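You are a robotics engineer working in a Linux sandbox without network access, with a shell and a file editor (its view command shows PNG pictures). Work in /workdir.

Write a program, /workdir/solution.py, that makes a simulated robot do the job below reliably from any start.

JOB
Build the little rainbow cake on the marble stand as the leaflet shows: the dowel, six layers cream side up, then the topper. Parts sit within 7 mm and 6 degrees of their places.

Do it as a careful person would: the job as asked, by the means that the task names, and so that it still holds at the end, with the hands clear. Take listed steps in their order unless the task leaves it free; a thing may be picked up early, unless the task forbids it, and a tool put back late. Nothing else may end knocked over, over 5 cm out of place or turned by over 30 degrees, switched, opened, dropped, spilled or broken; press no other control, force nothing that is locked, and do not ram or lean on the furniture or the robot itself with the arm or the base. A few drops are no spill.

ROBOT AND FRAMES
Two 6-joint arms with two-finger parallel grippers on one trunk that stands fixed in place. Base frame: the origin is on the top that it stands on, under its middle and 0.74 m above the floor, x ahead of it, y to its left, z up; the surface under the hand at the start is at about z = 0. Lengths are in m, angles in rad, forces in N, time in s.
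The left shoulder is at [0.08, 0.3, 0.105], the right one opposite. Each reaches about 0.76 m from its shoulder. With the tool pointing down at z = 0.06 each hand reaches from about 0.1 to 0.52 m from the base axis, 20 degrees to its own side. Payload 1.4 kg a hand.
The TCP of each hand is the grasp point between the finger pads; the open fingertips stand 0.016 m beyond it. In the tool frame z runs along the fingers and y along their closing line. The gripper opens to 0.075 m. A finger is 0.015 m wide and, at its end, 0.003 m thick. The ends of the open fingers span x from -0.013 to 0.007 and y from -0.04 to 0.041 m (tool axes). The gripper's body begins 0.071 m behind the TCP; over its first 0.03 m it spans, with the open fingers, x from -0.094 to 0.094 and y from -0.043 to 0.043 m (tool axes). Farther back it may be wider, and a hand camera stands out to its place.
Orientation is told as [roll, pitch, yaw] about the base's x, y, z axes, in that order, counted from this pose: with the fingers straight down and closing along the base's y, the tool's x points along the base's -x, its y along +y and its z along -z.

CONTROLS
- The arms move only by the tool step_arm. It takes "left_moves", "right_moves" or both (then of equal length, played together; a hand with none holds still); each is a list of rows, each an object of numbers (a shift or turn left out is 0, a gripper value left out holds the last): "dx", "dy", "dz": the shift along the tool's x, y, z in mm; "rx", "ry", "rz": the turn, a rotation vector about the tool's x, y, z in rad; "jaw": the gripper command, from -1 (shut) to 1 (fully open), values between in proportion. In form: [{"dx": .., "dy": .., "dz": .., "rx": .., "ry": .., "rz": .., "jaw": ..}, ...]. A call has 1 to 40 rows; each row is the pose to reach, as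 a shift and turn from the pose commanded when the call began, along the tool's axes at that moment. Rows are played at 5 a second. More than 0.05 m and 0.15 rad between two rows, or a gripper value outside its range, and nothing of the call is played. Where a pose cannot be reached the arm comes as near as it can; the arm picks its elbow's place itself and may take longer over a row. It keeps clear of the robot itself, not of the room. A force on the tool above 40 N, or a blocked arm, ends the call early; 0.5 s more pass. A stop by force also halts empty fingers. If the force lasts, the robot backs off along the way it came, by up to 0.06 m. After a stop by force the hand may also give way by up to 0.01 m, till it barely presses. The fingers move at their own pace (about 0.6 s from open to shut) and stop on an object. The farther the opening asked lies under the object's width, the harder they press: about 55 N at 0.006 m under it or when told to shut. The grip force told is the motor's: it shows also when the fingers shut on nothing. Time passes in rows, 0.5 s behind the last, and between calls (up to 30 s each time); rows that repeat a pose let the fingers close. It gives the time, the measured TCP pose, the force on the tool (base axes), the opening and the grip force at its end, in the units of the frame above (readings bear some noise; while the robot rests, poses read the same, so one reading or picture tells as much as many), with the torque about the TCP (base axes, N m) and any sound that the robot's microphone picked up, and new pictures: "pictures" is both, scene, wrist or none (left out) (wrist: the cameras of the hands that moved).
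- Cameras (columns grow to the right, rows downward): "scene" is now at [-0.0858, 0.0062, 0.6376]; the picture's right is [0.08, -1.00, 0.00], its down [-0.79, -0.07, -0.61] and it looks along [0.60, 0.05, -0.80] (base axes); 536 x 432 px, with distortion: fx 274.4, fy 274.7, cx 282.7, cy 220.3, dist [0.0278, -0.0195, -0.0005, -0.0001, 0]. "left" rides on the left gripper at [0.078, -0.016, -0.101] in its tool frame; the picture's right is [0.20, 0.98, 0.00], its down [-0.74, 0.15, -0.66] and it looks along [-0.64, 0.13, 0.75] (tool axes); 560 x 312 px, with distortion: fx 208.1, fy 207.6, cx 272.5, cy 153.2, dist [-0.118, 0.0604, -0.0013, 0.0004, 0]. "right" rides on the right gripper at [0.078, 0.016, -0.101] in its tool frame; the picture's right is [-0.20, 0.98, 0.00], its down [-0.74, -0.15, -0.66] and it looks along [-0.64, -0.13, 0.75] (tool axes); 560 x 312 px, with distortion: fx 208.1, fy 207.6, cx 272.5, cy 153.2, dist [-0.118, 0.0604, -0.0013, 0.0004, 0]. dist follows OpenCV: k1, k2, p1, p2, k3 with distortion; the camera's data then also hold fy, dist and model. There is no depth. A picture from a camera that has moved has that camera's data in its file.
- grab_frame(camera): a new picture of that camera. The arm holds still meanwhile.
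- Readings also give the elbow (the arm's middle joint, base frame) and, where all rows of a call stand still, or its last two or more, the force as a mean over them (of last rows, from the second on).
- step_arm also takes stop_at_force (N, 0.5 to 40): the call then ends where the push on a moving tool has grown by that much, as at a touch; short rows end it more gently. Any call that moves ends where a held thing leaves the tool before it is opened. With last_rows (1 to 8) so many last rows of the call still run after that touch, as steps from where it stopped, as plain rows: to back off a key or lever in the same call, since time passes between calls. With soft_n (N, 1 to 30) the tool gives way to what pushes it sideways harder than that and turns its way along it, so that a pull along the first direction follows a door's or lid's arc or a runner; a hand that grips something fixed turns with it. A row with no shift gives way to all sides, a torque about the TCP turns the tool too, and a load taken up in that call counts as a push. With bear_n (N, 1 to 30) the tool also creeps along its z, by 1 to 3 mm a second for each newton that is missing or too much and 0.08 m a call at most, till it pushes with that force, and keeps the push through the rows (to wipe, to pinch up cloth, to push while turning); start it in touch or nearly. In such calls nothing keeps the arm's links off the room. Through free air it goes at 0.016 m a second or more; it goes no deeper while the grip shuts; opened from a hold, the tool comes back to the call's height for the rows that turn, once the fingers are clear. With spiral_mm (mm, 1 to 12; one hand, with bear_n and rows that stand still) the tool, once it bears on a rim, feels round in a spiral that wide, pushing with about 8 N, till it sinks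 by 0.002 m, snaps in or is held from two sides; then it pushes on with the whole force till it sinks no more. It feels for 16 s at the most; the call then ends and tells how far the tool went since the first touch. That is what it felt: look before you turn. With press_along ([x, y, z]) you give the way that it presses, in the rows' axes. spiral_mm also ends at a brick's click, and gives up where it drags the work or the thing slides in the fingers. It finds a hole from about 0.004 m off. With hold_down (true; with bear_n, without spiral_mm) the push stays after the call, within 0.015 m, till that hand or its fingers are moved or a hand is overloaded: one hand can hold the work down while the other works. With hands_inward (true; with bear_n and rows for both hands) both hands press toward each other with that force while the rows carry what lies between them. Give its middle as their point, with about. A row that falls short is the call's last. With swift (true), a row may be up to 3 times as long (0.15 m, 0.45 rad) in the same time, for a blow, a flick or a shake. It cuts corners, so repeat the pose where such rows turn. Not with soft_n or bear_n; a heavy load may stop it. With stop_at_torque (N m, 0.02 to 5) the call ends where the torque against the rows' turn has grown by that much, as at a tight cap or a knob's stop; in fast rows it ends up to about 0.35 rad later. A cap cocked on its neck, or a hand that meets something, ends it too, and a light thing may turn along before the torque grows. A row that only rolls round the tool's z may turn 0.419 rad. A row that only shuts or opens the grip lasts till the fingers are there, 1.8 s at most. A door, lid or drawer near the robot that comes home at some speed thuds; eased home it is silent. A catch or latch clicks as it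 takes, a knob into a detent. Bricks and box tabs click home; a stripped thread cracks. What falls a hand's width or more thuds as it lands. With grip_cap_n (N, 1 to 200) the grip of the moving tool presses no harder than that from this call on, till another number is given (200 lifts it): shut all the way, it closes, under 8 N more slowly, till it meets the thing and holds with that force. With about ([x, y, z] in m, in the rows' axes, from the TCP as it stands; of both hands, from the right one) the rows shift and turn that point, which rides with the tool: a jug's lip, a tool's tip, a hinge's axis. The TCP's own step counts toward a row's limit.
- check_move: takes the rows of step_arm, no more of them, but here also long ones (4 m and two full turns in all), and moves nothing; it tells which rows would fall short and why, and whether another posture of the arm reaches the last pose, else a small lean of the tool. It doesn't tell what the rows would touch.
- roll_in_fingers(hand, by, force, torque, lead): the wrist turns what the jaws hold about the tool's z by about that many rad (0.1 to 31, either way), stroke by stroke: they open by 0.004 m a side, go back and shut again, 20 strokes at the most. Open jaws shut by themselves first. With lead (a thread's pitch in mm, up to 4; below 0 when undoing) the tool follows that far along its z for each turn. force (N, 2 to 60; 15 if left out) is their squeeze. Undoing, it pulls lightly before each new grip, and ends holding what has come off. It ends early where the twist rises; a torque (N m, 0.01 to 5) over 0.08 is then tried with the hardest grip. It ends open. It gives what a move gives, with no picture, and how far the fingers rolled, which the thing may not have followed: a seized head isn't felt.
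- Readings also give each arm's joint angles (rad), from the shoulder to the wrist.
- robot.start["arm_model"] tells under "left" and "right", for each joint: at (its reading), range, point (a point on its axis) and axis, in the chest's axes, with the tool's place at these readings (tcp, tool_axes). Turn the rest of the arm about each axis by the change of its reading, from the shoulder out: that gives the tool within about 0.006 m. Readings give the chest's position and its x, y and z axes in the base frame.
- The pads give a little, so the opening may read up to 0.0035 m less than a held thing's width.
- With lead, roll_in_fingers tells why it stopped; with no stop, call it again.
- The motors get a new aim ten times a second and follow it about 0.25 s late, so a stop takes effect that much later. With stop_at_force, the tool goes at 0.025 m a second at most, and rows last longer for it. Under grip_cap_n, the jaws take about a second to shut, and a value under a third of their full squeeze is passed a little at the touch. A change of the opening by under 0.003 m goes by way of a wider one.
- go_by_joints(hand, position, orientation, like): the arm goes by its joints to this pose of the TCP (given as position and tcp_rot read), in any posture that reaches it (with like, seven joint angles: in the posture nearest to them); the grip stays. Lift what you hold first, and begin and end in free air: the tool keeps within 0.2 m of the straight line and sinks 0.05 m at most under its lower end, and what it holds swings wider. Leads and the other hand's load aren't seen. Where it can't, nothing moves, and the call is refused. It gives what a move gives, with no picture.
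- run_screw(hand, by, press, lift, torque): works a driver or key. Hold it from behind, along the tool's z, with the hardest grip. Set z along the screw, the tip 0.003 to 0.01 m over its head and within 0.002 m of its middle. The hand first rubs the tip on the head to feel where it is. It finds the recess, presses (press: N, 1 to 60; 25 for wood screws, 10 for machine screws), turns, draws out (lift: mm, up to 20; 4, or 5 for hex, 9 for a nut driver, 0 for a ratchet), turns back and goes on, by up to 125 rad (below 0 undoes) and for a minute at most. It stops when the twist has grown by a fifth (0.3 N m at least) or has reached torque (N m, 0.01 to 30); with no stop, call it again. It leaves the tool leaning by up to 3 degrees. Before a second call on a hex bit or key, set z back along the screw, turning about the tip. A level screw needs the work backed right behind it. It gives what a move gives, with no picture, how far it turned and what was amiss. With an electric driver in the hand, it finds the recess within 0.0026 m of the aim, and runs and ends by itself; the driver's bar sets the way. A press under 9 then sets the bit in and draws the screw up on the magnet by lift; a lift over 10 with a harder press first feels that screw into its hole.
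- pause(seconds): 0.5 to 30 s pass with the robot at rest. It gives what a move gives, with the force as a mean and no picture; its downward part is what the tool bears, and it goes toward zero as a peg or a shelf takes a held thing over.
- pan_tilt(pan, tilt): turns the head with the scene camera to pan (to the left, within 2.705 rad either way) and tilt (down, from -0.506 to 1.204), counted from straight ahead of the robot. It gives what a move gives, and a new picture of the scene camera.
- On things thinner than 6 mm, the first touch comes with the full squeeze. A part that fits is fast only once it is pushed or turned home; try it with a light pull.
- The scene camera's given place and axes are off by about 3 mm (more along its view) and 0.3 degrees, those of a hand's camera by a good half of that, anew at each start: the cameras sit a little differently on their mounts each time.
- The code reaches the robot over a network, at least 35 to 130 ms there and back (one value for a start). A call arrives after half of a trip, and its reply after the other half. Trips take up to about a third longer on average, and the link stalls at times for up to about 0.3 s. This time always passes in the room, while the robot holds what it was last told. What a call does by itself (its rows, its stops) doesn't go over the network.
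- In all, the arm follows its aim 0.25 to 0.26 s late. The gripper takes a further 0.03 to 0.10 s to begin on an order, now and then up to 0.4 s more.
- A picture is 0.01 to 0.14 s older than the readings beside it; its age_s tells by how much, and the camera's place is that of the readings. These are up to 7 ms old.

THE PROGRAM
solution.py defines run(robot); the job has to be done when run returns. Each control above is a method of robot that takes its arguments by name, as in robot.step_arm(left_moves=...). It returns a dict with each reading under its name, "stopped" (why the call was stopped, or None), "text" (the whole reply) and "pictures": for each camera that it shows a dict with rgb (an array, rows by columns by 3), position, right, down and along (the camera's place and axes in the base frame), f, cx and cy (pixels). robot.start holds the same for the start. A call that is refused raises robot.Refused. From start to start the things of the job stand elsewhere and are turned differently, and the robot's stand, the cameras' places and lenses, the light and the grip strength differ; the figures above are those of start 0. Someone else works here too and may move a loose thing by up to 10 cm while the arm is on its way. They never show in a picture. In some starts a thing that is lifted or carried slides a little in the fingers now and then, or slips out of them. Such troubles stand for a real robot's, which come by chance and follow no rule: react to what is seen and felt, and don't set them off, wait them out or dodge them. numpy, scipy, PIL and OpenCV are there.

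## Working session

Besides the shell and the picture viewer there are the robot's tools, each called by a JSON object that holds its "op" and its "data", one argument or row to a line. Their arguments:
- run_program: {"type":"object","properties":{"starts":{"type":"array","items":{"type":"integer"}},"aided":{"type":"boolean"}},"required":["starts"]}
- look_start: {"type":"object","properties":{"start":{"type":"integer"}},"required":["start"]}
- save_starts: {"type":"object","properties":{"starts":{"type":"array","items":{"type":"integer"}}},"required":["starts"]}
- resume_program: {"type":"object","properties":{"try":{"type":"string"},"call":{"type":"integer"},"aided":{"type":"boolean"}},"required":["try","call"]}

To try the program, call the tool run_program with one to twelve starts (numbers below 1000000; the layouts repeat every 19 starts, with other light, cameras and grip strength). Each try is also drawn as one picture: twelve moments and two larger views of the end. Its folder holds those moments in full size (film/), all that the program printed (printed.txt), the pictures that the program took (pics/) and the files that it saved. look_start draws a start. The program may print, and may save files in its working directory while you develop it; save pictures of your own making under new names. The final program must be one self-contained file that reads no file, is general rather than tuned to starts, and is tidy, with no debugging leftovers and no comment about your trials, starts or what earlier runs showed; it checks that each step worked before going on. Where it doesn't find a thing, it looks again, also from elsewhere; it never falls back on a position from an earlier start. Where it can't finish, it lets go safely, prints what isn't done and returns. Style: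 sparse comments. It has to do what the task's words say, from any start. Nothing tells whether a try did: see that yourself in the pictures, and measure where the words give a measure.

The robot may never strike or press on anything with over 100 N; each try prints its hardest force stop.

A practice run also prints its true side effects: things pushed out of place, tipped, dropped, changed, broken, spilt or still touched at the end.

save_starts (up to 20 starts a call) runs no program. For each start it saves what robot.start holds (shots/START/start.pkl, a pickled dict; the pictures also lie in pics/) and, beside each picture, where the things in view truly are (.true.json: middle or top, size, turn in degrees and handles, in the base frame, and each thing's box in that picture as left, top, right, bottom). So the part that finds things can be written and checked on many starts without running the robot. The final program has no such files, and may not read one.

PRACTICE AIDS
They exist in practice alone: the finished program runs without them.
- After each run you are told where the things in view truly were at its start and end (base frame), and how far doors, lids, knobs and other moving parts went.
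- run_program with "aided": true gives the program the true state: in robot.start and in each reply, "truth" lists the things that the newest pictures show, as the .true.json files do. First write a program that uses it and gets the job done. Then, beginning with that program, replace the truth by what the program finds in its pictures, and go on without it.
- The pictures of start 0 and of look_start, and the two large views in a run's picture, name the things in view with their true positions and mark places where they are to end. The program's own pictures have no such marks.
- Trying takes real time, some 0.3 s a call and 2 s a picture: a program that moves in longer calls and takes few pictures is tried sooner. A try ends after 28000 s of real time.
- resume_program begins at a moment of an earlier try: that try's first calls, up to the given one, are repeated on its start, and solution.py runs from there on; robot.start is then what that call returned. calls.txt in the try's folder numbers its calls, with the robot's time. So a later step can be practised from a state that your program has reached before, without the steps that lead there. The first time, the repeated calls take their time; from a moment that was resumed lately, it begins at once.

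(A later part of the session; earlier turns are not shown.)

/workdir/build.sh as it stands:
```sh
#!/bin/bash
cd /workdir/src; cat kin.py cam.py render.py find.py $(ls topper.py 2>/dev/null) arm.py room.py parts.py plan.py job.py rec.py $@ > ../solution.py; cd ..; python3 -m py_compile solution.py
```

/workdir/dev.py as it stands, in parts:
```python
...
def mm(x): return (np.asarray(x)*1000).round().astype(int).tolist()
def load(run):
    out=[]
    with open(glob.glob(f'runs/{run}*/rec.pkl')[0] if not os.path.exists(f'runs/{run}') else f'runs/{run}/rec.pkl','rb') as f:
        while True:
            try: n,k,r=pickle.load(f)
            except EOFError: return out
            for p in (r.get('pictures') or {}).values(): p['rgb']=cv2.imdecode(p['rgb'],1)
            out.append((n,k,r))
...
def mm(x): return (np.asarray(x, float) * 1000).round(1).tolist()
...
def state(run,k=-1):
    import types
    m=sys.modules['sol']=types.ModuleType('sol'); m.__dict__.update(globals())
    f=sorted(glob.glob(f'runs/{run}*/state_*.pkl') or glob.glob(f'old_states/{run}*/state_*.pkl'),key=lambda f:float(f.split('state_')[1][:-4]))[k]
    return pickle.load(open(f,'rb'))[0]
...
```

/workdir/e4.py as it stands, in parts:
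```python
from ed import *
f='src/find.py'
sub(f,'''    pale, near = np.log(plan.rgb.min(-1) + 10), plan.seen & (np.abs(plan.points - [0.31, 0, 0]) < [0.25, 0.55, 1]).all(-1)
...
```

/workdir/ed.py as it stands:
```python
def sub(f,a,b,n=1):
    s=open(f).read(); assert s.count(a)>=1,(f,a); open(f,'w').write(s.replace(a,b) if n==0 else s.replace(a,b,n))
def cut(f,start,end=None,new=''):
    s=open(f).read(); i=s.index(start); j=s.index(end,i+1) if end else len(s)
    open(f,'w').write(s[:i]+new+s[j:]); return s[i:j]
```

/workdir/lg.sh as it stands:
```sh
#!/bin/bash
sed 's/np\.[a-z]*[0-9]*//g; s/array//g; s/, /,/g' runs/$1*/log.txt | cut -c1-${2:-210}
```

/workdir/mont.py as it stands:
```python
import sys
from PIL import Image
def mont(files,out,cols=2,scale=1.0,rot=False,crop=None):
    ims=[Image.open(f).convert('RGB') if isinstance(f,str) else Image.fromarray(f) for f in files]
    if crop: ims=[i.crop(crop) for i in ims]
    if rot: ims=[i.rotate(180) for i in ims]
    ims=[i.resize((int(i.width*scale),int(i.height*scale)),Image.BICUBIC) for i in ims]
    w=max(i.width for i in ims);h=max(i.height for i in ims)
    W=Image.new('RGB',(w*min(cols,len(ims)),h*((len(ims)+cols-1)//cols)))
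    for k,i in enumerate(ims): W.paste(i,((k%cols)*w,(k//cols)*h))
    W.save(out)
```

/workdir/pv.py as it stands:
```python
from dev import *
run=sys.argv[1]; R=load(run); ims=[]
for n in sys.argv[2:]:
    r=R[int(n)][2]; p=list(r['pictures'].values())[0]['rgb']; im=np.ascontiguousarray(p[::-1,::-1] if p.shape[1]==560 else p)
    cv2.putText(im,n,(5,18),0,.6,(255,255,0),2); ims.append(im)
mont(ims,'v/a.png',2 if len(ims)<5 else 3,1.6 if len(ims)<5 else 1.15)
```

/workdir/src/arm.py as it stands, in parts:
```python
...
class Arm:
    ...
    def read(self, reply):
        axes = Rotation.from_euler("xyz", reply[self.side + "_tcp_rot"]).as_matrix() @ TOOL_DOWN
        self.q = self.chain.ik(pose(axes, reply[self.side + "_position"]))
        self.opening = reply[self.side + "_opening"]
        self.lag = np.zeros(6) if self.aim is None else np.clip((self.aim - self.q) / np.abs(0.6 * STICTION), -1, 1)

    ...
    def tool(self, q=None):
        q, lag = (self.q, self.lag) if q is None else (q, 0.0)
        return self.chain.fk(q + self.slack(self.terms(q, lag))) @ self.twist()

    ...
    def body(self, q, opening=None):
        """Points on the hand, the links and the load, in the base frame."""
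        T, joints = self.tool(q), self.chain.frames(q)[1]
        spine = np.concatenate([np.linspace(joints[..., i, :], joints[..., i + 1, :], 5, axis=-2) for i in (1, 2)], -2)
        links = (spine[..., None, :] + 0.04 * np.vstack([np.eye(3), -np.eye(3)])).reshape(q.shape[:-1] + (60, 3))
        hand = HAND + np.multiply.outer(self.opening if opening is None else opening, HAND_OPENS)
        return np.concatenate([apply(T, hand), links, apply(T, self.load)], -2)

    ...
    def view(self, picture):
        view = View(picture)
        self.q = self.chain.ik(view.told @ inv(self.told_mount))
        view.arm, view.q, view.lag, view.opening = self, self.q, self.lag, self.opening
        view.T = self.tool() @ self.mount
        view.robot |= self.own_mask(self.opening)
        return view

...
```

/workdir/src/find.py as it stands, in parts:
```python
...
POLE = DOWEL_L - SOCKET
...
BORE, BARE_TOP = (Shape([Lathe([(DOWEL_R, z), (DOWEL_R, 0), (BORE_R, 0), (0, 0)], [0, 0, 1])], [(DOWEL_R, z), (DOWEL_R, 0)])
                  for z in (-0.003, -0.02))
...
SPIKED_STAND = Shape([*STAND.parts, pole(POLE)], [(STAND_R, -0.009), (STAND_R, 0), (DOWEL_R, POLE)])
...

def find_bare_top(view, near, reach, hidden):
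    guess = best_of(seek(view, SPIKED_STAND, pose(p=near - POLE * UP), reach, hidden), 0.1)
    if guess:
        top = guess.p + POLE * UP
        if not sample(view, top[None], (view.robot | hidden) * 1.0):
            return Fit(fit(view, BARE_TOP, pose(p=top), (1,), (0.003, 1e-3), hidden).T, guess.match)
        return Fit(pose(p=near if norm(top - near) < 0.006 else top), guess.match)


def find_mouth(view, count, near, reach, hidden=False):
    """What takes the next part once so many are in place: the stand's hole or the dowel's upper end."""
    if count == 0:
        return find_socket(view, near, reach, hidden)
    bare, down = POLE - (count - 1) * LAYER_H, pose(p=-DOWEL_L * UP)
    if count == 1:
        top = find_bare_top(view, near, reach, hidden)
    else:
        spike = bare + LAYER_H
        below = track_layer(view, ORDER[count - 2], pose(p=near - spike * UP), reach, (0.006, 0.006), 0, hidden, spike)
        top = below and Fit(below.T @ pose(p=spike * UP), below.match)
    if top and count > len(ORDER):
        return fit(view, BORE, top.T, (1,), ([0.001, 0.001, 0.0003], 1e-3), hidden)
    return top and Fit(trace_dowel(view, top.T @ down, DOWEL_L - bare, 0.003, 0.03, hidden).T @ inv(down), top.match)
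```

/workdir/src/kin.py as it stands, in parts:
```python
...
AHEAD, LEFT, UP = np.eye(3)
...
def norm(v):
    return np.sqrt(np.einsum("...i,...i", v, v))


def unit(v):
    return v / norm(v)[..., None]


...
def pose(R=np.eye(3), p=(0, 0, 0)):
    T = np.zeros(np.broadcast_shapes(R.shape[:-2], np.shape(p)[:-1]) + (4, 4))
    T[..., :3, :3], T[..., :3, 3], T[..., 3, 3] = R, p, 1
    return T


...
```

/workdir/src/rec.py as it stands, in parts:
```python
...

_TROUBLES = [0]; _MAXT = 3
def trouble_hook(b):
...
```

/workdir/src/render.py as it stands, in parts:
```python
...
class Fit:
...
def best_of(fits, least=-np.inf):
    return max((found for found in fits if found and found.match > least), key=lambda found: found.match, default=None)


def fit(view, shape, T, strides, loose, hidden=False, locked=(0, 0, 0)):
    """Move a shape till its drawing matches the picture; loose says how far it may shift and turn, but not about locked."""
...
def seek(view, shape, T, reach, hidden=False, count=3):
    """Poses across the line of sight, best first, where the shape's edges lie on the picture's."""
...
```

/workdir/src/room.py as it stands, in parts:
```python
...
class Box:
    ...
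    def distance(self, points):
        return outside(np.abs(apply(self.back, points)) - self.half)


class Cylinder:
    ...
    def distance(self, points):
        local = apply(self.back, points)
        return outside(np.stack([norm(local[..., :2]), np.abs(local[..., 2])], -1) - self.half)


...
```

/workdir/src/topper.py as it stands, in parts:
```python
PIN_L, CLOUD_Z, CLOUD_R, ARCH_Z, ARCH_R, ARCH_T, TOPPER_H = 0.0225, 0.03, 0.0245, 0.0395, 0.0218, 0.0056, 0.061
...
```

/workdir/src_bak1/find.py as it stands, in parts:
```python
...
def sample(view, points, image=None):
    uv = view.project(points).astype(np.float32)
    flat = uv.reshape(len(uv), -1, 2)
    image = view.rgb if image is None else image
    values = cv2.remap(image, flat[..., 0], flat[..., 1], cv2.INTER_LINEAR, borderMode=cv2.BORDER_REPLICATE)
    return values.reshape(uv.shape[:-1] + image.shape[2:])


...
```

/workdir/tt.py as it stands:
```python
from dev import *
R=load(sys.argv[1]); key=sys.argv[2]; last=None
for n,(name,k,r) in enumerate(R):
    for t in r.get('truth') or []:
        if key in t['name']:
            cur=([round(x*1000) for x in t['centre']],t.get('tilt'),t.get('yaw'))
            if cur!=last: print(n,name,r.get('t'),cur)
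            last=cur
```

```bash
cd /workdir && for r in 020_start21 020_start35; do echo == $r; ./lg.sh $r 190 | sed -n '/choose topper/,$p' | grep -v "^ \|Traceback\|CHECKPOINT\|^$" | head -70; done
```

```text
== 020_start21
[35 66s] choose topper right 0.28 lean 0.58 width [75.0,5.6] q [ 0.3452  0.0255  2.0623  0.4679  1.3266 -0.3895]
[37 69s]    guesses [(65,[800.8,214.6,-559.2]),(50,[718.0,414.5,-559.2]),(37,[829.0,0.0,-559.2])]
[37 69s] spot None was [394.7,-156.1,8.0] ('TRUE',[381,-116,28],125,-95.0)
[37 69s] TROUBLE topper it is not where it was ('TRUE',[381,-116,28],125,-95.0)
[40 79s] stock ([347.5,10.0,4.0],(0.43)) (([0.5275,0.2575,0.002 ]),(1.795516)) ([345.0,17.5,42.0],(0.91))
[40 79s] topper guess ([401.6,-117.4,57.4],226)
[40 79s] search topper ([411.0,-119.8,45.1],[-829.0,-0.0,-559.2]) ('TRUE',[381,-116,28],125,-95.0)
[40 79s] choose topper right 3.16 lean -1.41 width [75.0,49.0] q [ 0.5098 -0.0426  2.4022 -0.0606  1.6541  0.3986]
[42 89s]    guesses [(353,[-829.0,-0.0,-559.2]),(353,[-829.0,-0.0,-559.2]),(329,[-800.8,-214.6,-559.2])]
[42 89s] spot ([396.3,-120.6,47.7],[-813.6,46.7,-579.5],(0.86)) was [411.0,-119.8,45.1] ('TRUE',[381,-116,28],125,-95.0)
[42 89s] choose topper right 2.46 lean -1.52 width [75.0,49.0] q [ 0.474  -0.0767  2.407   0.0034  1.5448  0.4186]
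[44 99s]       topper 334 [0.0,0.0,0.0] 0.8
[44 99s]    pin -0.0 0.0 0.0 0.0
[44 99s] at grasp [397.7,-118.4,45.2] [-809.1,-0.7,-587.7] 0.8 off [1.4,0.0,2.7] lag [1.4,-5.3,-1.0,-1.1,2.9,0.1] ('TRUE',[381,-116,28],125,-95.0)
[45 101s] opening 48.4 ('TRUE',[381,-116,28],125,-95.0)
[46 103s] seat cost inf layover 2.99
[46 103s] lay down at [349.6,-438.0,0.3] [347.3,601.6,719.3]
[48 113s] lowered [-0.3,1.9,-0.9] beyond 5.0
[50 117s] choose topper right 0.42 lean 0.58 width [75.0,5.6] q [ 0.0141  0.1548  2.0934  0.576   2.1496 -0.2569]
[52 125s]    guesses [(250,[120.6,684.1,719.3]),(220,[347.3,601.6,719.3]),(213,[341.7,585.4,735.2])]
[52 125s] spot ([355.9,-444.2,-1.8],[197.3,662.2,722.9],(0.82)) was [349.6,-435.6,-0.8] ('TRUE',[368,-417,23],44,170.0)
[52 125s] choose topper right -0.16 lean 0.58 width [75.0,5.6] q [ 0.0519  0.0468  2.3128  0.2777  2.2607 -0.2685]
[54 134s]       topper 220 [0.0,-0.0,0.0] 0.82
[54 134s]    pin 2.7 0.0 2.0 11.0
[54 134s] at grasp [357.5,-440.7,2.1] [192.1,656.9,729.1] 0.82 off [-1.1,-1.4,-1.6] lag [-1.6,5.3,-4.9,-3.7,2.7,-0.4] ('TRUE',[368,-417,23],44,170.0)
[55 136s] opening 5.2 ('TRUE',[368,-417,23],44,170.0)
[56 138s] seat cost 0.19 layover inf
[56 138s] viewpoint left 352 [-0.2,0.24,0.3,0.5,0.3] room 39.5 cos -0.34
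[59 144s]       topper 106 [0.0,-0.0,0.0] 0.76
[59 144s]    pin 4.0 0.0 1.5 10.5
[59 144s]    right held [339.7,7.6,183.4] [-30.0,0.3,999.5] 0.76 mouth [342.9,23.9,133.3] [-2.9,2.2,1000.0] 0.12
[60 144s]       topper 171 [-0.0,-0.0,0.0] 0.9
[60 144s]    pin 25.8 0.0 -1.5 19.0
[60 144s]    left held [334.6,13.9,179.4] [18.3,34.3,999.2] 0.9 mouth [339.9,19.1,135.9] [-1.8,-1.2,1000.0] 0.2
[60 144s]    resid 3.0
[60 144s] offset [-0.5,-12.5,40.7] miss [4.7,-6.9] axis [-4.9,36.3] mouth [340.2,20.1,138.3] ('TRUE',[341,9,210],3,-119.0) ('TRUE',[341,20,78],0,-58.0)
[62 150s]       topper 93 [0.0,-0.0,0.0] 0.81
[62 150s]    pin 5.0 0.01 0.0 9.0
[62 150s]    right held [341.2,20.1,147.8] [16.5,-8.3,999.8] 0.81 mouth [336.9,17.4,140.2] [-2.9,2.1,1000.0] 0.15
[63 150s]       topper 180 [-0.0,-0.0,0.0] 0.91
[63 150s]    pin 20.9 -0.01 -1.5 16.5
[63 150s]    left held [338.5,24.2,148.9] [13.3,-9.0,999.9] 0.91 mouth [339.7,19.1,135.9] [-1.8,-1.2,1000.0] 0.28
[63 150s]    resid -0.3
[63 150s] offset [2.3,-0.1,11.0] miss [3.1,0.8] axis [6.8,-5.1] mouth [338.9,20.2,137.2] ('TRUE',[344,20,179],1,-119.0) ('TRUE',[341,20,78],0,-58.0)
[65 156s]       topper 93 [0.0,-0.0,0.0] 0.82
[65 156s]    pin 5.0 0.01 0.5 9.5
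[65 156s]    right held [338.8,21.3,146.0] [12.0,-9.1,999.9] 0.82 mouth [341.5,23.2,134.4] [-1.5,1.1,1000.0] 0.16
[66 156s]       topper 178 [-0.0,-0.0,0.0] 0.91
[66 156s]    pin 21.7 -0.01 -1.5 16.5
[66 156s]    left held [336.0,24.1,147.1] [6.0,-11.8,999.9] 0.91 mouth [339.1,19.8,136.3] [1.5,0.9,1000.0] 0.27
[66 156s]    resid -0.4
[66 156s] offset [-0.7,0.7,9.5] miss [-0.0,1.4] axis [3.7,-9.3] mouth [339.5,20.6,137.1] ('TRUE',[341,20,177],1,-119.0) ('TRUE',[341,20,78],0,-58.0)
[68 161s]       topper 94 [0.0,-0.0,0.0] 0.81
[68 161s]    pin 4.9 0.01 0.0 9.0
[68 161s]    right held [339.5,20.1,145.0] [8.4,-0.9,1000.0] 0.81 mouth [339.5,21.4,135.9] [-1.3,1.0,1000.0] 0.16
[69 161s]       topper 178 [-0.0,-0.0,0.0] 0.92
[69 161s]    pin 21.0 -0.01 -1.5 16.0
[69 161s]    left held [337.3,23.6,146.3] [2.7,-3.4,1000.0] 0.92 mouth [339.2,19.5,136.2] [-1.7,-1.2,1000.0] 0.28
[69 161s]    resid -0.6
[69 161s] offset [0.9,-0.1,8.6] miss [1.5,0.6] axis [3.5,-2.4] mouth [338.6,20.2,137.2] ('TRUE',[342,20,176],1,-119.0) ('TRUE',[341,20,78],0,-58.0)
[71 166s]       topper 90 [0.0,-0.0,0.0] 0.81
[71 166s]    pin 5.0 0.01 0.5 9.5
[71 166s]    right held [338.7,19.2,146.6] [6.9,-4.1,1000.0] 0.81 mouth [338.2,18.7,138.5] [0.1,-0.2,1000.0] 0.19
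[72 166s]       topper 174 [-0.0,-0.0,0.0] 0.91
[72 166s]    pin 21.3 -0.02 -1.5 16.5
[72 166s]    left held [335.7,23.8,147.6] [-2.8,-8.9,1000.0] 0.91 mouth [337.4,21.9,137.2] [-1.7,-1.2,1000.0] 0.26
[72 166s]    resid -0.4
[72 166s] offset [-0.2,-0.3,9.5] miss [0.5,0.4] axis [1.1,-8.3] mouth [338.9,19.5,137.6] ('TRUE',[341,19,178],1,-119.0) ('TRUE',[341,20,78],0,-58.0)
[73 169s] sunk to 15.1 lag [3.2,15.9,-8.3,-2.2,6.3,2.7]
[74 169s]       topper 149 [-0.0,-0.0,0.0] 0.89
== 020_start35
[32 62s] choose topper right 1.13 lean 1.1 width [75.0,49.0] q [0.291  0.8466 0.9571 0.9714 1.6376 0.2675]
[34 66s]    guesses [(335,[694.7,0.0,719.3]),(335,[694.7,0.0,719.3]),(319,[652.8,-237.6,719.3])]
[34 66s] spot ([532.5,-172.1,-7.8],[696.4,-101.1,710.5],(0.93)) was [538.9,-164.9,0.3] ('TRUE',[554,-164,23],44,70.0)
[34 66s] choose topper right 0.41 lean 1.1 width [75.0,49.0] q [0.2358 0.7723 1.1292 0.8505 1.5289 0.2803]
[36 75s]       topper 297 [0.0,-0.0,0.0] 0.85
[36 75s]    pin -6.3 0.22 -5.0 15.0
[36 75s] at grasp [532.5,-171.3,-10.5] [695.2,-100.1,711.8] 0.85 off [2.1,0.2,3.7] lag [-0.7,-1.1,-2.1,-0.5,-0.1,-1.4] ('TRUE',[554,-164,23],44,70.0)
[38 80s]       topper 291 [0.0,-0.0,0.0] 0.85
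[38 80s]    pin -6.7 0.22 -5.0 14.5
[38 80s] at grasp [532.8,-171.2,-10.8] [695.3,-94.2,712.5] 0.85 off [0.0,0.7,-0.0] lag [-0.3,-2.5,-3.8,0.5,-0.7,-1.0] ('TRUE',[554,-164,23],44,70.0)
[39 82s] opening 48.4 ('TRUE',[554,-165,23],44,70.0)
[40 84s] seat cost 0.57 layover inf
[40 84s] viewpoint left 369 [-0.4,0.19,0.3,0.5,0.18] room 42.2 cos -0.23
[43 91s]       topper 181 [0.0,-0.0,0.0] 0.96
[43 91s]    pin 27.4 0.0 -1.0 21.5
[43 91s]    right held [336.6,-139.6,163.3] [38.7,26.5,998.9] 0.96 mouth [337.5,-138.6,141.6] [-1.6,3.8,1000.0] 0.14
[44 91s]       topper 93 [-0.0,-0.0,0.0] 0.86
[44 91s]    pin 24.2 -0.01 -1.0 18.5
[44 91s]    left held [337.3,-131.0,165.3] [13.1,22.1,999.7] 0.86 mouth [342.2,-123.5,143.7] [-1.5,-0.4,1000.0] 0.2
[44 91s]    resid -0.0
[44 91s] offset [-5.8,-3.1,23.0] miss [-1.9,-0.7] axis [26.8,13.9] mouth [342.4,-136.6,140.4] ('TRUE',[334,-135,192],1,95.0) ('TRUE',[341,-131,78],1,-58.0)
[46 96s]       topper 175 [0.0,-0.0,0.0] 0.96
[46 96s]    pin 27.0 0.0 -2.0 20.5
[46 96s]    right held [339.3,-138.5,148.8] [5.0,5.1,1000.0] 0.96 mouth [352.2,-132.6,141.0] [-0.8,1.7,1000.0] 0.22
[47 96s]       topper 101 [-0.0,-0.0,0.0] 0.9
[47 96s]    pin 19.3 -0.03 -1.5 15.0
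[47 96s]    left held [340.2,-129.9,150.6] [-29.9,0.0,999.6] 0.9 mouth [341.2,-117.8,145.6] [-3.5,-0.7,1000.0] 0.19
[47 96s]    resid -1.3
[47 96s] offset [-3.1,-1.8,8.1] miss [-2.0,-1.2] axis [-11.6,-2.8] mouth [342.3,-136.7,142.0] ('TRUE',[336,-134,176],1,95.0) ('TRUE',[341,-131,78],1,-58.0)
[49 102s]       topper 186 [0.0,-0.0,0.0] 0.96
[49 102s]    pin 27.1 0.0 -2.0 20.5
[49 102s]    right held [340.6,-136.8,150.3] [-2.8,0.7,1000.0] 0.96 mouth [330.3,-142.1,141.2] [0.8,-2.1,1000.0] 0.2
[50 102s]       topper 40 [-144.1,-39.2,-11.6] 0.77
[50 102s] TROUBLE topper the left hand does not see it in the fingers ('TRUE',[337,-133,178],1,95.0)
[54 113s] stock ([347.5,-130.0,4.0],(0.55)) (([0.535 ,0.1575,0.002 ]),(1.9293749)) ([345.0,-127.5,42.0],(0.86))
[54 113s] seat cost 0.76 layover inf
[54 113s] viewpoint left 369 [-0.4,0.19,0.3,0.5,0.18] room 41.8 cos -0.23
[57 123s]       topper 178 [0.0,-0.0,0.0] 0.96
[57 123s]    pin 26.9 0.0 -1.5 21.0
[57 123s]    right held [344.3,-135.3,172.7] [24.5,3.9,999.7] 0.96 mouth [333.1,-140.0,142.5] [-2.2,5.5,1000.0] 0.1
[58 123s]       topper 100 [-0.0,-0.0,0.0] 0.87
[58 123s]    pin 22.1 -0.02 -2.0 17.0
[58 123s]    left held [343.7,-128.8,174.3] [7.0,0.6,1000.0] 0.87 mouth [342.1,-129.2,141.1] [-1.6,-0.3,1000.0] 0.23
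[58 123s]    resid 0.4
[58 123s] offset [1.6,0.7,33.2] miss [7.8,4.5] axis [14.8,0.7] mouth [342.8,-136.0,139.0] ('TRUE',[342,-132,202],1,95.0) ('TRUE',[341,-131,78],1,-58.0)
[60 129s]       topper 178 [0.0,-0.0,0.0] 0.97
[60 129s]    pin 25.2 -0.01 -3.0 19.5
[60 129s]    right held [339.3,-136.5,149.3] [12.2,-11.3,999.9] 0.97 mouth [331.6,-142.0,144.4] [1.5,-3.9,1000.0] 0.18
[61 129s]       topper 100 [-0.0,-0.0,0.0] 0.8
[61 129s]    pin 18.5 -0.03 -2.0 14.5
[61 129s]    left held [337.2,-125.0,150.9] [10.6,-8.5,999.9] 0.8 mouth [343.3,-134.0,140.0] [3.7,0.8,1000.0] 0.23
[61 129s]    resid -2.2
[61 129s] offset [-4.3,0.7,8.5] miss [-3.2,1.4] axis [8.2,-6.5] mouth [343.6,-137.2,143.0] ('TRUE',[336,-132,176],1,95.0) ('TRUE',[341,-131,78],1,-58.0)
[63 135s]       topper 196 [0.0,-0.0,0.0] 0.96
[63 135s]    pin 26.4 0.0 -2.5 20.0
[63 135s]    right held [341.5,-137.8,150.6] [-3.3,1.8,1000.0] 0.96 mouth [324.8,-145.2,144.2] [4.7,-11.5,999.9] 0.19
[64 135s]       topper -19 [-415.7,-124.1,-100.3] 0.6
[64 135s] TROUBLE topper the left hand does not see it in the fingers ('TRUE',[338,-133,177],0,95.0)
[68 145s] stock ([350.0,-127.5,4.0],(0.55)) (([0.535 ,0.1575,0.002 ]),(1.930433)) ([345.0,-127.5,42.0],(0.86))
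[68 145s] seat cost 0.86 layover 2.74
[68 145s] lay down at [140.0,59.2,0.3] [0.0,694.7,719.3]
[70 157s] lowered [0.2,-3.5,3.2] beyond 5.0
[72 161s] choose topper right 0.96 lean 0.89 width [75.0,49.0] q [ 1.3982  0.4752  1.559   0.9429  1.5278 -0.1946]
[74 163s]    guesses [(359,[120.6,684.1,719.3]),(357,[-3.1,694.0,720.0]),(348,[120.6,684.1,719.3])]
[74 163s] spot ([138.8,53.1,0.6],[123.6,690.5,712.7],(0.92)) was [140.3,55.7,3.5] ('TRUE',[139,66,23],44,160.0)
[74 163s] choose topper right 0.25 lean 0.89 width [75.0,49.0] q [ 1.3198  0.5069  1.5458  0.9735  1.3655 -0.2422]
[76 173s]       topper 370 [0.0,0.0,0.0] 0.89
[76 173s]    pin -2.3 -0.2 -4.5 15.0
[76 173s] at grasp [138.7,43.9,7.3] [138.6,686.7,713.6] 0.89 off [1.3,-0.6,-2.2] lag [-3.0,-1.8,-3.2,-2.0,-0.1,-4.3] ('TRUE',[139,66,23],44,160.0)
[77 175s] opening 48.5 ('TRUE',[138,66,23],44,160.0)
```

```bash
cd /workdir && for r in 020_start30 020_start23; do echo == $r; ./lg.sh $r 170 | sed -n '/choose topper/,$p' | grep -v "^ \|Traceback\|CHECKPOINT\|^$\|   pin\|   topper\|resid\|guesses" | head -70; done; python3 tt.py 020_start21 topper | head -4;  ./lg.sh 020_start21 170 | sed -n '/choose dowel/,/viewpoint/p'; ./lg.sh 017_start21 170 | grep "choose dowel"
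```

```text
== 020_start30
[35 65s] choose topper right 6.3 lean 2.36 width [75.0,49.0] q [ 0.0347  0.6947  1.2773  1.0613  1.4545 -0.7071]
[37 78s] spot ([486.5,-298.5,36.2],[651.9,569.5,-500.7],(0.73)) was [483.8,-303.2,37.1] ('TRUE',[495,-288,20],125,-39.0)
[37 78s] choose topper right 5.87 lean 2.36 width [75.0,49.0] q [-0.0208  0.7539  1.1818  1.122   1.3157 -0.5833]
[39 95s] at grasp [482.2,-299.7,36.9] [591.2,595.0,-544.5] 0.77 off [1.5,1.9,-3.0] lag [-0.9,-0.8,-3.2,-3.3,-4.0,2.2] ('TRUE',[495,-288,20],125,-39.0)
[40 97s] opening 48.3 ('TRUE',[496,-290,20],125,-37.0)
[41 98s] seat cost inf layover 6.11
[41 98s] lay down at [380.0,-335.1,45.1] [0.0,-829.0,-559.2]
[43 120s] lowered [-1.2,3.5,2.3] beyond 5.0
[45 124s] choose topper right 3.7 lean 1.52 width [75.0,49.0] q [-0.6178  0.4536  1.9256  0.9585  0.8916  0.9678]
[47 128s] spot ([371.0,-330.3,46.4],[178.4,-814.1,-552.7],(0.84)) was [378.4,-331.8,47.8] ('TRUE',[372,-359,28],125,-162.0)
[47 128s] choose topper right 3.97 lean 1.73 width [75.0,49.0] q [-0.4977  0.4509  1.7829  1.0895  1.1609  0.9003]
[49 139s] at grasp [373.2,-328.6,45.6] [185.2,-815.5,-548.2] 0.7 off [1.2,0.7,-1.4] lag [-1.4,0.5,-10.7,4.4,-2.4,-5.4] ('TRUE',[372,-359,28],125,-162.0)
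[50 140s] opening 47.3 ('TRUE',[371,-360,28],125,-162.0)
[51 142s] seat cost inf layover 3.5
[51 142s] lay down at [367.0,-337.5,17.6] [433.2,-750.3,499.4]
[53 149s] lowered [-2.7,-0.4,0.2] beyond 5.0
[55 154s] choose topper right 1.06 lean 0.89 width [75.0,49.0] q [-0.3977  0.3735  1.782   1.0195  1.3282  0.5272]
[57 157s] spot ([356.9,-328.0,9.0],[631.5,-330.0,701.6],(0.88)) was [364.3,-338.2,17.5] ('TRUE',[370,-344,31],44,-154.0)
[57 157s] choose topper right 0.69 lean 0.99 width [75.0,5.6] q [-0.4189  0.3292  1.8162  0.939   0.9536 -0.39  ]
[59 161s] spot ([355.7,-330.1,11.8],[644.0,-309.8,699.5],(0.9)) was [356.9,-328.0,9.0] ('TRUE',[370,-344,31],44,-154.0)
[59 161s] choose topper right 0.03 lean 0.99 width [75.0,5.6] q [-0.4173  0.3419  1.7859  0.9792  0.9569 -0.4228]
[61 170s] at grasp [356.8,-331.0,12.5] [638.3,-267.4,721.9] 0.86 off [-0.6,0.8,-0.6] lag [-0.1,-2.5,-4.9,1.0,-0.9,2.3] ('TRUE',[370,-344,31],44,-154.0)
[62 172s] opening 5.1 ('TRUE',[370,-345,31],44,-152.0)
[63 174s] seat cost 0.25 layover inf
[63 174s] viewpoint left 399 [0.2,0.19,0.3,0.5,0.18] room 43.7 cos -0.34
[66 179s] TROUBLE topper the right hand does not see its place ('TRUE',[236,-67,204],1,-116.0)
[69 188s] stock ([295.0,-42.5,4.0],(0.76)) (([0.485,0.22 ,0.002]),(1.8129987)) ([240.0,-65.0,42.0],(0.91))
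[69 188s] seat cost 0.25 layover inf
[69 188s] viewpoint left 399 [0.2,0.19,0.3,0.5,0.18] room 43.7 cos -0.34
[72 198s]    right held [240.4,-69.4,177.1] [33.9,4.8,999.4] 0.8 mouth [239.1,-61.7,140.2] [-0.0,-0.0,1000.0] 0.11
[73 198s]    left held [246.5,-61.1,175.4] [-12.2,-31.5,999.4] 0.93 mouth [243.9,-61.6,138.2] [-8.6,-6.9,999.9] 0.2
[73 198s] offset [4.7,-2.2,36.0] miss [12.0,4.8] axis [6.1,-28.3] mouth [235.7,-67.2,144.4] ('TRUE',[241,-68,205],1,-118.0) ('TRUE',[237,-67,78],0,-52.0)
[75 204s]    right held [235.5,-67.1,146.4] [-23.9,18.2,999.5] 0.77 mouth [245.5,-54.6,131.5] [0.3,-0.4,1000.0] 0.16
[76 204s]    left held [242.0,-64.0,146.9] [-22.3,19.9,999.6] 0.92 mouth [243.1,-60.7,138.8] [-6.8,-5.5,1000.0] 0.33
[76 204s] offset [-2.4,-1.7,8.8] miss [-1.4,-0.7] axis [-10.6,12.1] mouth [237.9,-65.5,137.8] ('TRUE',[235,-68,176],1,-118.0) ('TRUE',[237,-67,78],0,-52.0)
[78 209s]    right held [237.8,-66.4,145.7] [-14.4,9.4,999.9] 0.77 mouth [239.9,-63.7,137.1] [8.7,-5.8,999.9] 0.23
[79 209s]    left held [243.8,-63.7,146.2] [-19.2,6.1,999.8] 0.92 mouth [244.1,-62.2,138.2] [-8.6,-6.8,999.9] 0.33
[79 209s] offset [-0.8,-0.9,8.3] miss [0.1,0.1] axis [-8.7,2.6] mouth [238.6,-65.6,138.2] ('TRUE',[237,-68,176],1,-118.0) ('TRUE',[237,-67,78],0,-52.0)
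[80 212s] sunk to 14.2 lag [-3.5,6.1,-2.6,-3.8,-7.1,-0.6]
[81 212s]    in line left (-0.7,-89.4,-16.1,(0.9))
[82 212s]    in line right (-0.4,19.1,-16.0,(0.75))
[83 215s] lowered [1.2,2.7,3.0] beyond 5.0
[86 218s] confirm left [2.0,2.0,0.8] ('TRUE',[239,-65,147],2,-118.0)
[88 226s] real 470 cpu 63
== 020_start23
[35 64s] choose topper right 2.53 lean 0.47 width [75.0,5.6] q [-0.0404  0.7091  1.4107  0.5756  0.7818  0.1252]
[37 69s] spot ([530.1,-153.2,2.7],[76.1,-700.8,709.2],(0.81)) was [536.4,-154.5,0.5] ('TRUE',[529,-177,23],44,176.0)
[37 69s] choose topper right 1.54 lean 0.47 width [33.6,5.6] q [-0.0279  0.6301  1.5213  0.5178  0.8975  0.3979]
[40 79s] at grasp [530.7,-154.7,3.0] [77.5,-696.9,713.0] 0.8 off [-1.6,1.8,-2.1] lag [-0.2,-4.3,-9.2,4.8,-1.6,0.6] ('TRUE',[529,-177,23],44,176.0)
[41 81s] opening 5.1 ('TRUE',[529,-177,23],45,177.0)
[42 82s] seat cost 0.38 layover inf
[42 82s] viewpoint left 396 [0.2,0.24,0.3,0.5,0.3] room 38.0 cos 0.17
[45 89s]    right held [363.6,-30.4,176.3] [5.6,-6.8,1000.0] 0.78 mouth [368.1,-27.9,130.0] [2.7,-2.7,1000.0] 0.15
[46 89s]    left held [366.1,-24.8,172.7] [8.1,-3.5,1000.0] 0.92 mouth [369.7,-33.1,136.5] [1.3,1.9,1000.0] 0.24
[46 89s] offset [2.3,4.0,34.2] miss [7.1,8.1] axis [10.8,-9.6] mouth [361.3,-34.4,141.9] ('TRUE',[363,-29,203],0,-128.0) ('TRUE',[361,-33,78],0,-63.0)
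[48 95s]    right held [358.3,-36.4,151.0] [6.3,-1.1,1000.0] 0.8 mouth [367.7,-29.2,133.4] [5.4,-5.7,1000.0] 0.2
[49 95s]    left held [362.9,-29.9,147.1] [11.6,8.2,999.9] 0.92 mouth [368.6,-32.2,137.5] [1.2,1.6,1000.0] 0.34
[49 95s] offset [-2.0,-0.3,8.3] miss [-1.3,0.3] axis [9.7,3.8] mouth [360.4,-36.0,143.4] ('TRUE',[358,-33,177],0,-128.0) ('TRUE',[361,-33,78],0,-63.0)
[51 100s]    right held [360.4,-37.0,150.7] [2.8,-2.7,1000.0] 0.8 mouth [366.2,-29.9,135.1] [5.6,-5.8,1000.0] 0.19
[52 100s]    left held [365.2,-30.7,146.8] [1.0,-3.3,1000.0] 0.92 mouth [361.8,-27.5,140.0] [1.3,1.7,1000.0] 0.33
[52 100s] offset [0.5,-1.1,7.8] miss [1.2,-0.4] axis [0.4,-1.3] mouth [359.9,-36.0,143.7] ('TRUE',[361,-34,177],1,-128.0) ('TRUE',[361,-33,78],0,-63.0)
[53 103s] sunk to 11.1 lag [0.1,20.5,-7.4,2.2,-3.4,-2.8]
[54 103s]    in line left (0.3,-79.1,-13.5,(0.89))
[55 103s]    in line right (1.0,31.8,-12.2,(0.8))
[56 106s] lowered [1.3,1.2,1.5] beyond 5.0
[59 109s] confirm left [2.9,-2.0,-0.8] ('TRUE',[361,-33,147],0,-128.0)
[61 116s] real 412 cpu 23
0 start 0.0 ([391, -150, 39], 0, -131.0)
15 step_arm 37.1 ([381, -116, 28], 125, -95.0)
46 step_arm 103.0 ([382, -116, 53], 125, -96.0)
47 step_arm 110.2 ([368, -418, 57], 45, 172.0)
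[12 19s] choose dowel right 0.01 lean 0.58 width [38.0,10.0] q [0.3878 0.1939 1.8057 0.5144 1.6233 0.0971]
[14 30s] spot ([447.7,-158.2,14.0],[-1.7,9.9,1000.0],(0.79)) was [452.5,-155.0,14.0] ('TRUE',[451,-150,74],0,-90.0)
[14 30s] choose dowel right -0.69 lean 0.58 width [38.0,10.0] q [0.3882 0.1754 1.825  0.5172 1.6256 0.095 ]
[16 37s] at grasp [445.7,-151.7,14.6] [-0.5,4.0,1000.0] 1.26 off [0.6,-0.0,-0.3] lag [-2.3,-3.3,-3.5,-0.7,0.7,-1.9] ('TRUE',[451,-150,74],0,-90.0)
[17 38s] opening 8.7 ('TRUE',[451,-151,74],1,-90.0)
[18 41s] seat cost 0.0 layover inf
[18 41s] viewpoint left 738 [-0.6,0.24,0.36,0.5,0.3] room 36.6 cos -0.5
[12 18s] choose dowel right 0.01 lean 0.58 width 10.0 q [0.3833 0.2094 1.7876 0.5145 1.6223 0.0923]
[14 28s] choose dowel right -0.69 lean 0.58 width 10.0 q [0.3902 0.1707 1.8313 0.5157 1.6284 0.0954]
```

```bash
cd /workdir && cat > t44.py <<'E'
from dev import *
for run,n,c in [('020_start21',15,[.391,-.15,.008]),('017_start21',15,[.391,-.15,.008]),('017_start21',176,[.391,-.15,.008])]:
    b=state(run,0); R=load(run); a=b.arms[1]
    print(run,n,R[n][0],R[n][2]['text'][:0],[l for l in R[n][2]['text'].split('\n') if not l.startswith(('left','chest','head','truth'))][:12])
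    a.aim=None; a.read(R[n][2]); body=a.body(a.q); top=Cylinder(pose(p=c),CLOUD_R,TOPPER_H)
    print('dist',mm(top.distance(body).min()), mm(a.tool()[:3,3]))
E
python3 t44.py; python3 pv.py 020_start21 14 16; ls runs/020_start21/film; cp v/a.png v/b.png
```

```text
020_start21 15 step_arm  ['t: 37.1', 'right_position: [0.4501, -0.1455, 0.0971]', 'right_tcp_rot: [0.014, -0.625, 0.27]', 'right_ft_force: [0.6, 0.0, -0.5]', 'right_wrist_torque: [0.01, 0.02, -0.03]', 'right_opening: 0.0379', 'right_finger_force: 0.1', 'right_joint angles: [0.389, 0.178, 0.0, 1.82, 0.52, 1.627, 0.096]', 'right_elbow: [0.1226, -0.2741, 0.3642]', "right joints allow a turn about the tool's z of: [1.92, -2.269]"]
dist 26.0 [444.7, -152.9, 87.5]
017_start21 15 step_arm  ['t: 35.6', 'right_position: [0.4494, -0.1461, 0.0973]', 'right_tcp_rot: [0.013, -0.628, 0.271]', 'right_ft_force: [1.1, 0.4, -0.1]', 'right_wrist_torque: [0.02, 0.03, -0.01]', 'right_opening: 0.038', 'right_finger_force: 0.0', 'right_joint angles: [0.389, 0.173, 0.0, 1.827, 0.515, 1.628, 0.096]', 'right_elbow: [0.1216, -0.2772, 0.3635]', "right joints allow a turn about the tool's z of: [1.92, -2.094]"]
dist 25.5 [442.9, -153.4, 89.3]
017_start21 176 step_arm  ['t: 340.1', 'right_position: [0.3934, -0.1451, 0.0726]', 'right_tcp_rot: [-0.04, -0.63, 0.89]', 'right_ft_force: [0.1, 0.3, -1.1]', 'right_wrist_torque: [-0.04, -0.01, 0.0]', 'right_opening: 0.0333', 'right_finger_force: 0.0', 'right_joint angles: [0.365, 0.03, 0.0, 2.08, 0.452, 1.307, -0.433]', 'right_elbow: [0.0849, -0.2876, 0.372]', "right joints allow a turn about the tool's z of: [2.618, -1.571]"]
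dist -10.5 [386.0, -151.5, 65.2]
00_0s.png
01_13s.png
02_30s.png
03_43s.png
04_57s.png
05_69s.png
06_89s.png
07_110s.png
08_125s.png
09_144s.png
10_166s.png
11_183s.png
```

View /workdir/runs/020_start21/film.png

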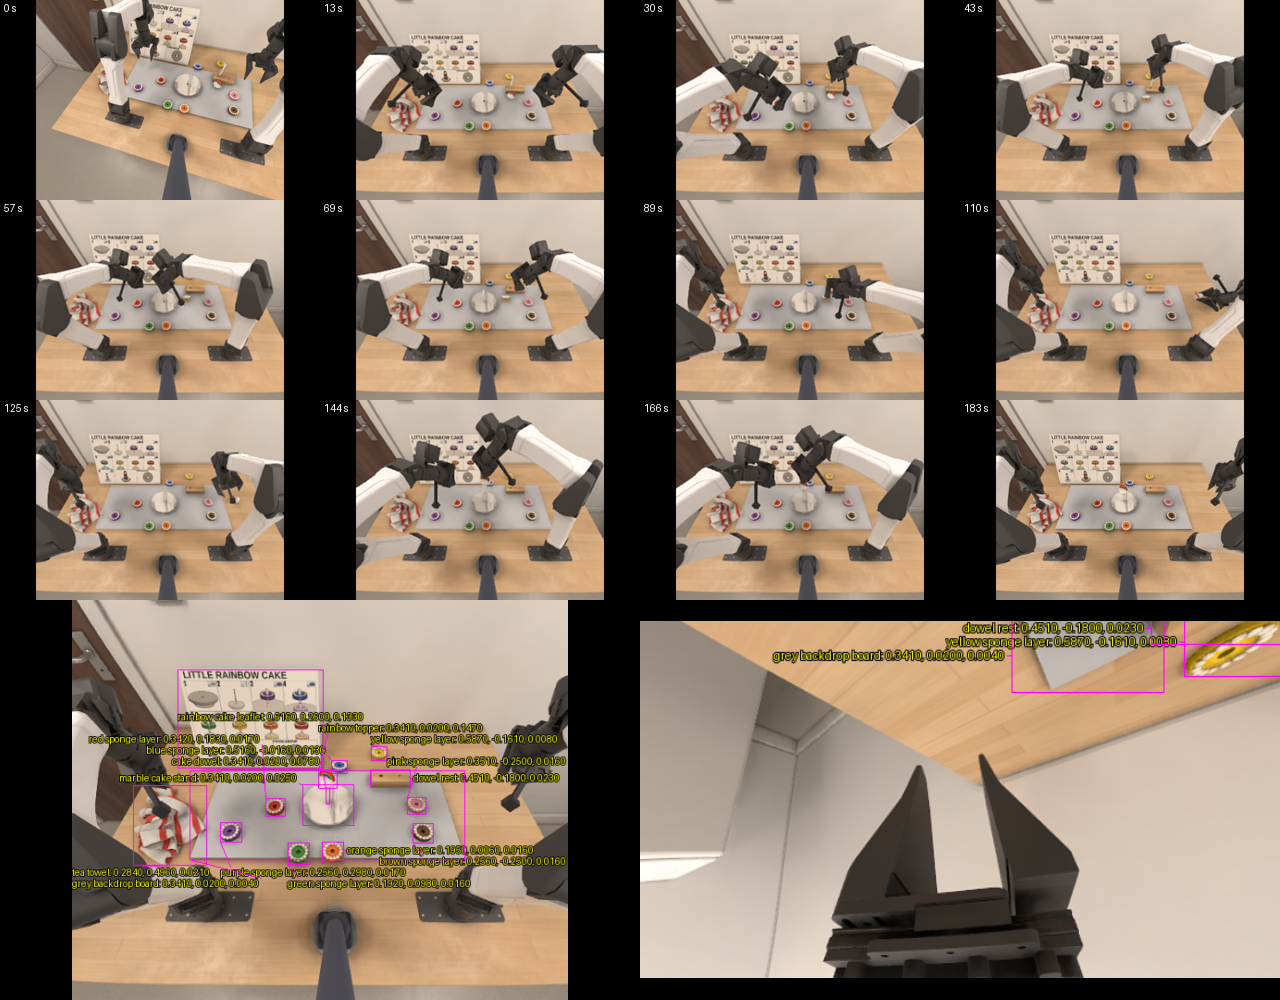

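```bash
cd /workdir && for r in runs/01[0-7]*; do sed 's/np\.[a-z]*[0-9]*//g' $r/log.txt | awk '/choose purple/{p=1} /choose blue/{p=0} p&&/ held /{printf "%s:%s ", substr($3,1,1), $NF}'; echo; done | grep -v '^$' | cut -c1-220; ./lg.sh 015_start8 150 | grep " held " | tail -8
```

```text
l:0.24 r:0.39 l:0.25 r:1 l:0.26 r:1 
l:0.66 r:0.43 l:0.56 l:0.57 r:0.45 l:0.54 r:0.41 l:0.55 r:0.39 l:0.51 r:0.44 l:0.55 r:0.46 l:0.55 r:0.41 l:0.54 r:0.54 l:0.51 r:0.44 
l:0.22 r:0.26 l:0.32 r:0.32 l:0.31 r:0.32 l:0.31 r:0.31 l:0.31 r:0.33 
l:0.28 r:0.28 l:0.28 r:0.36 l:0.27 r:0.34 
l:0.24 r:0.31 l:0.31 r:0.34 
[11 431s]    right held [391.9,-46.1,176.7] [-15.8,1.7,999.9] 0.85 mouth [394.2,-43.5,138.4] [-5.5,-5.8,1000.0] 0.88
[12 431s]    left held [390.4,-47.3,174.4] [13.6,21.0,999.7] 0.93 mouth [398.4,-48.1,136.8] [5.9,13.2,999.9] 0.77
[14 438s]    right held [395.5,-43.6,148.5] [-15.6,34.2,999.3] 0.85 mouth [394.6,-44.8,138.2] [-12.5,-22.8,999.7] 0.59
[15 438s]    left held [395.0,-41.5,147.6] [-9.7,38.3,999.2] 0.93 mouth [398.1,-49.3,137.0] [-7.0,22.2,999.7] 0.82
[17 444s]    right held [393.3,-45.6,145.7] [8.5,1.5,1000.0] 0.88 mouth [393.6,-45.9,139.0] [-11.3,-20.1,999.7] 0.6
[18 444s]    left held [392.2,-43.2,145.5] [17.5,8.0,999.8] 0.94 mouth [398.0,-49.2,137.2] [-10.4,23.6,999.7] 0.84
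```

```bash
cd /workdir && cat > e5.py <<'E'
from ed import *
f='src/find.py'
cut(f,'def find_bare_top(','def find_mouth(','''def fit_top(view, shape, top, loose, hidden):
    """Move the dowel's upper end, across the line of sight only, to where the picture shows it."""
    found, eye = fit(view, shape, pose(p=top), (1,), (loose, 1e-3), hidden), view.T[:3, 3]
    return eye + unit(found.p - eye) * norm(top - eye) if found.match > 0.3 else top


def find_bare_top(view, near, reach, hidden):
    guess = best_of(seek(view, SPIKED_STAND, pose(p=near - POLE * UP), reach, hidden), 0.06)
    if guess:
        top = guess.p + POLE * UP
        if not sample(view, top[None], (view.robot | hidden) * 1.0):
            return Fit(pose(p=fit_top(view, BARE_TOP, top, 0.002, hidden)), guess.match)
        return Fit(pose(p=near if norm(top - near) < 0.006 else top), guess.match)


''')
sub(f,'''        return fit(view, BORE, top.T, (1,), ([0.001, 0.001, 0.0003], 1e-3), hidden)''','''        return Fit(pose(p=fit_top(view, BORE, top.p, [0.001, 0.001, 0.0003], hidden)), top.match)''')
sub('src/rec.py','_MAXT = 3','_MAXT = 5')
E
python3 e5.py && ./build.sh
```

```text
(no output)
```

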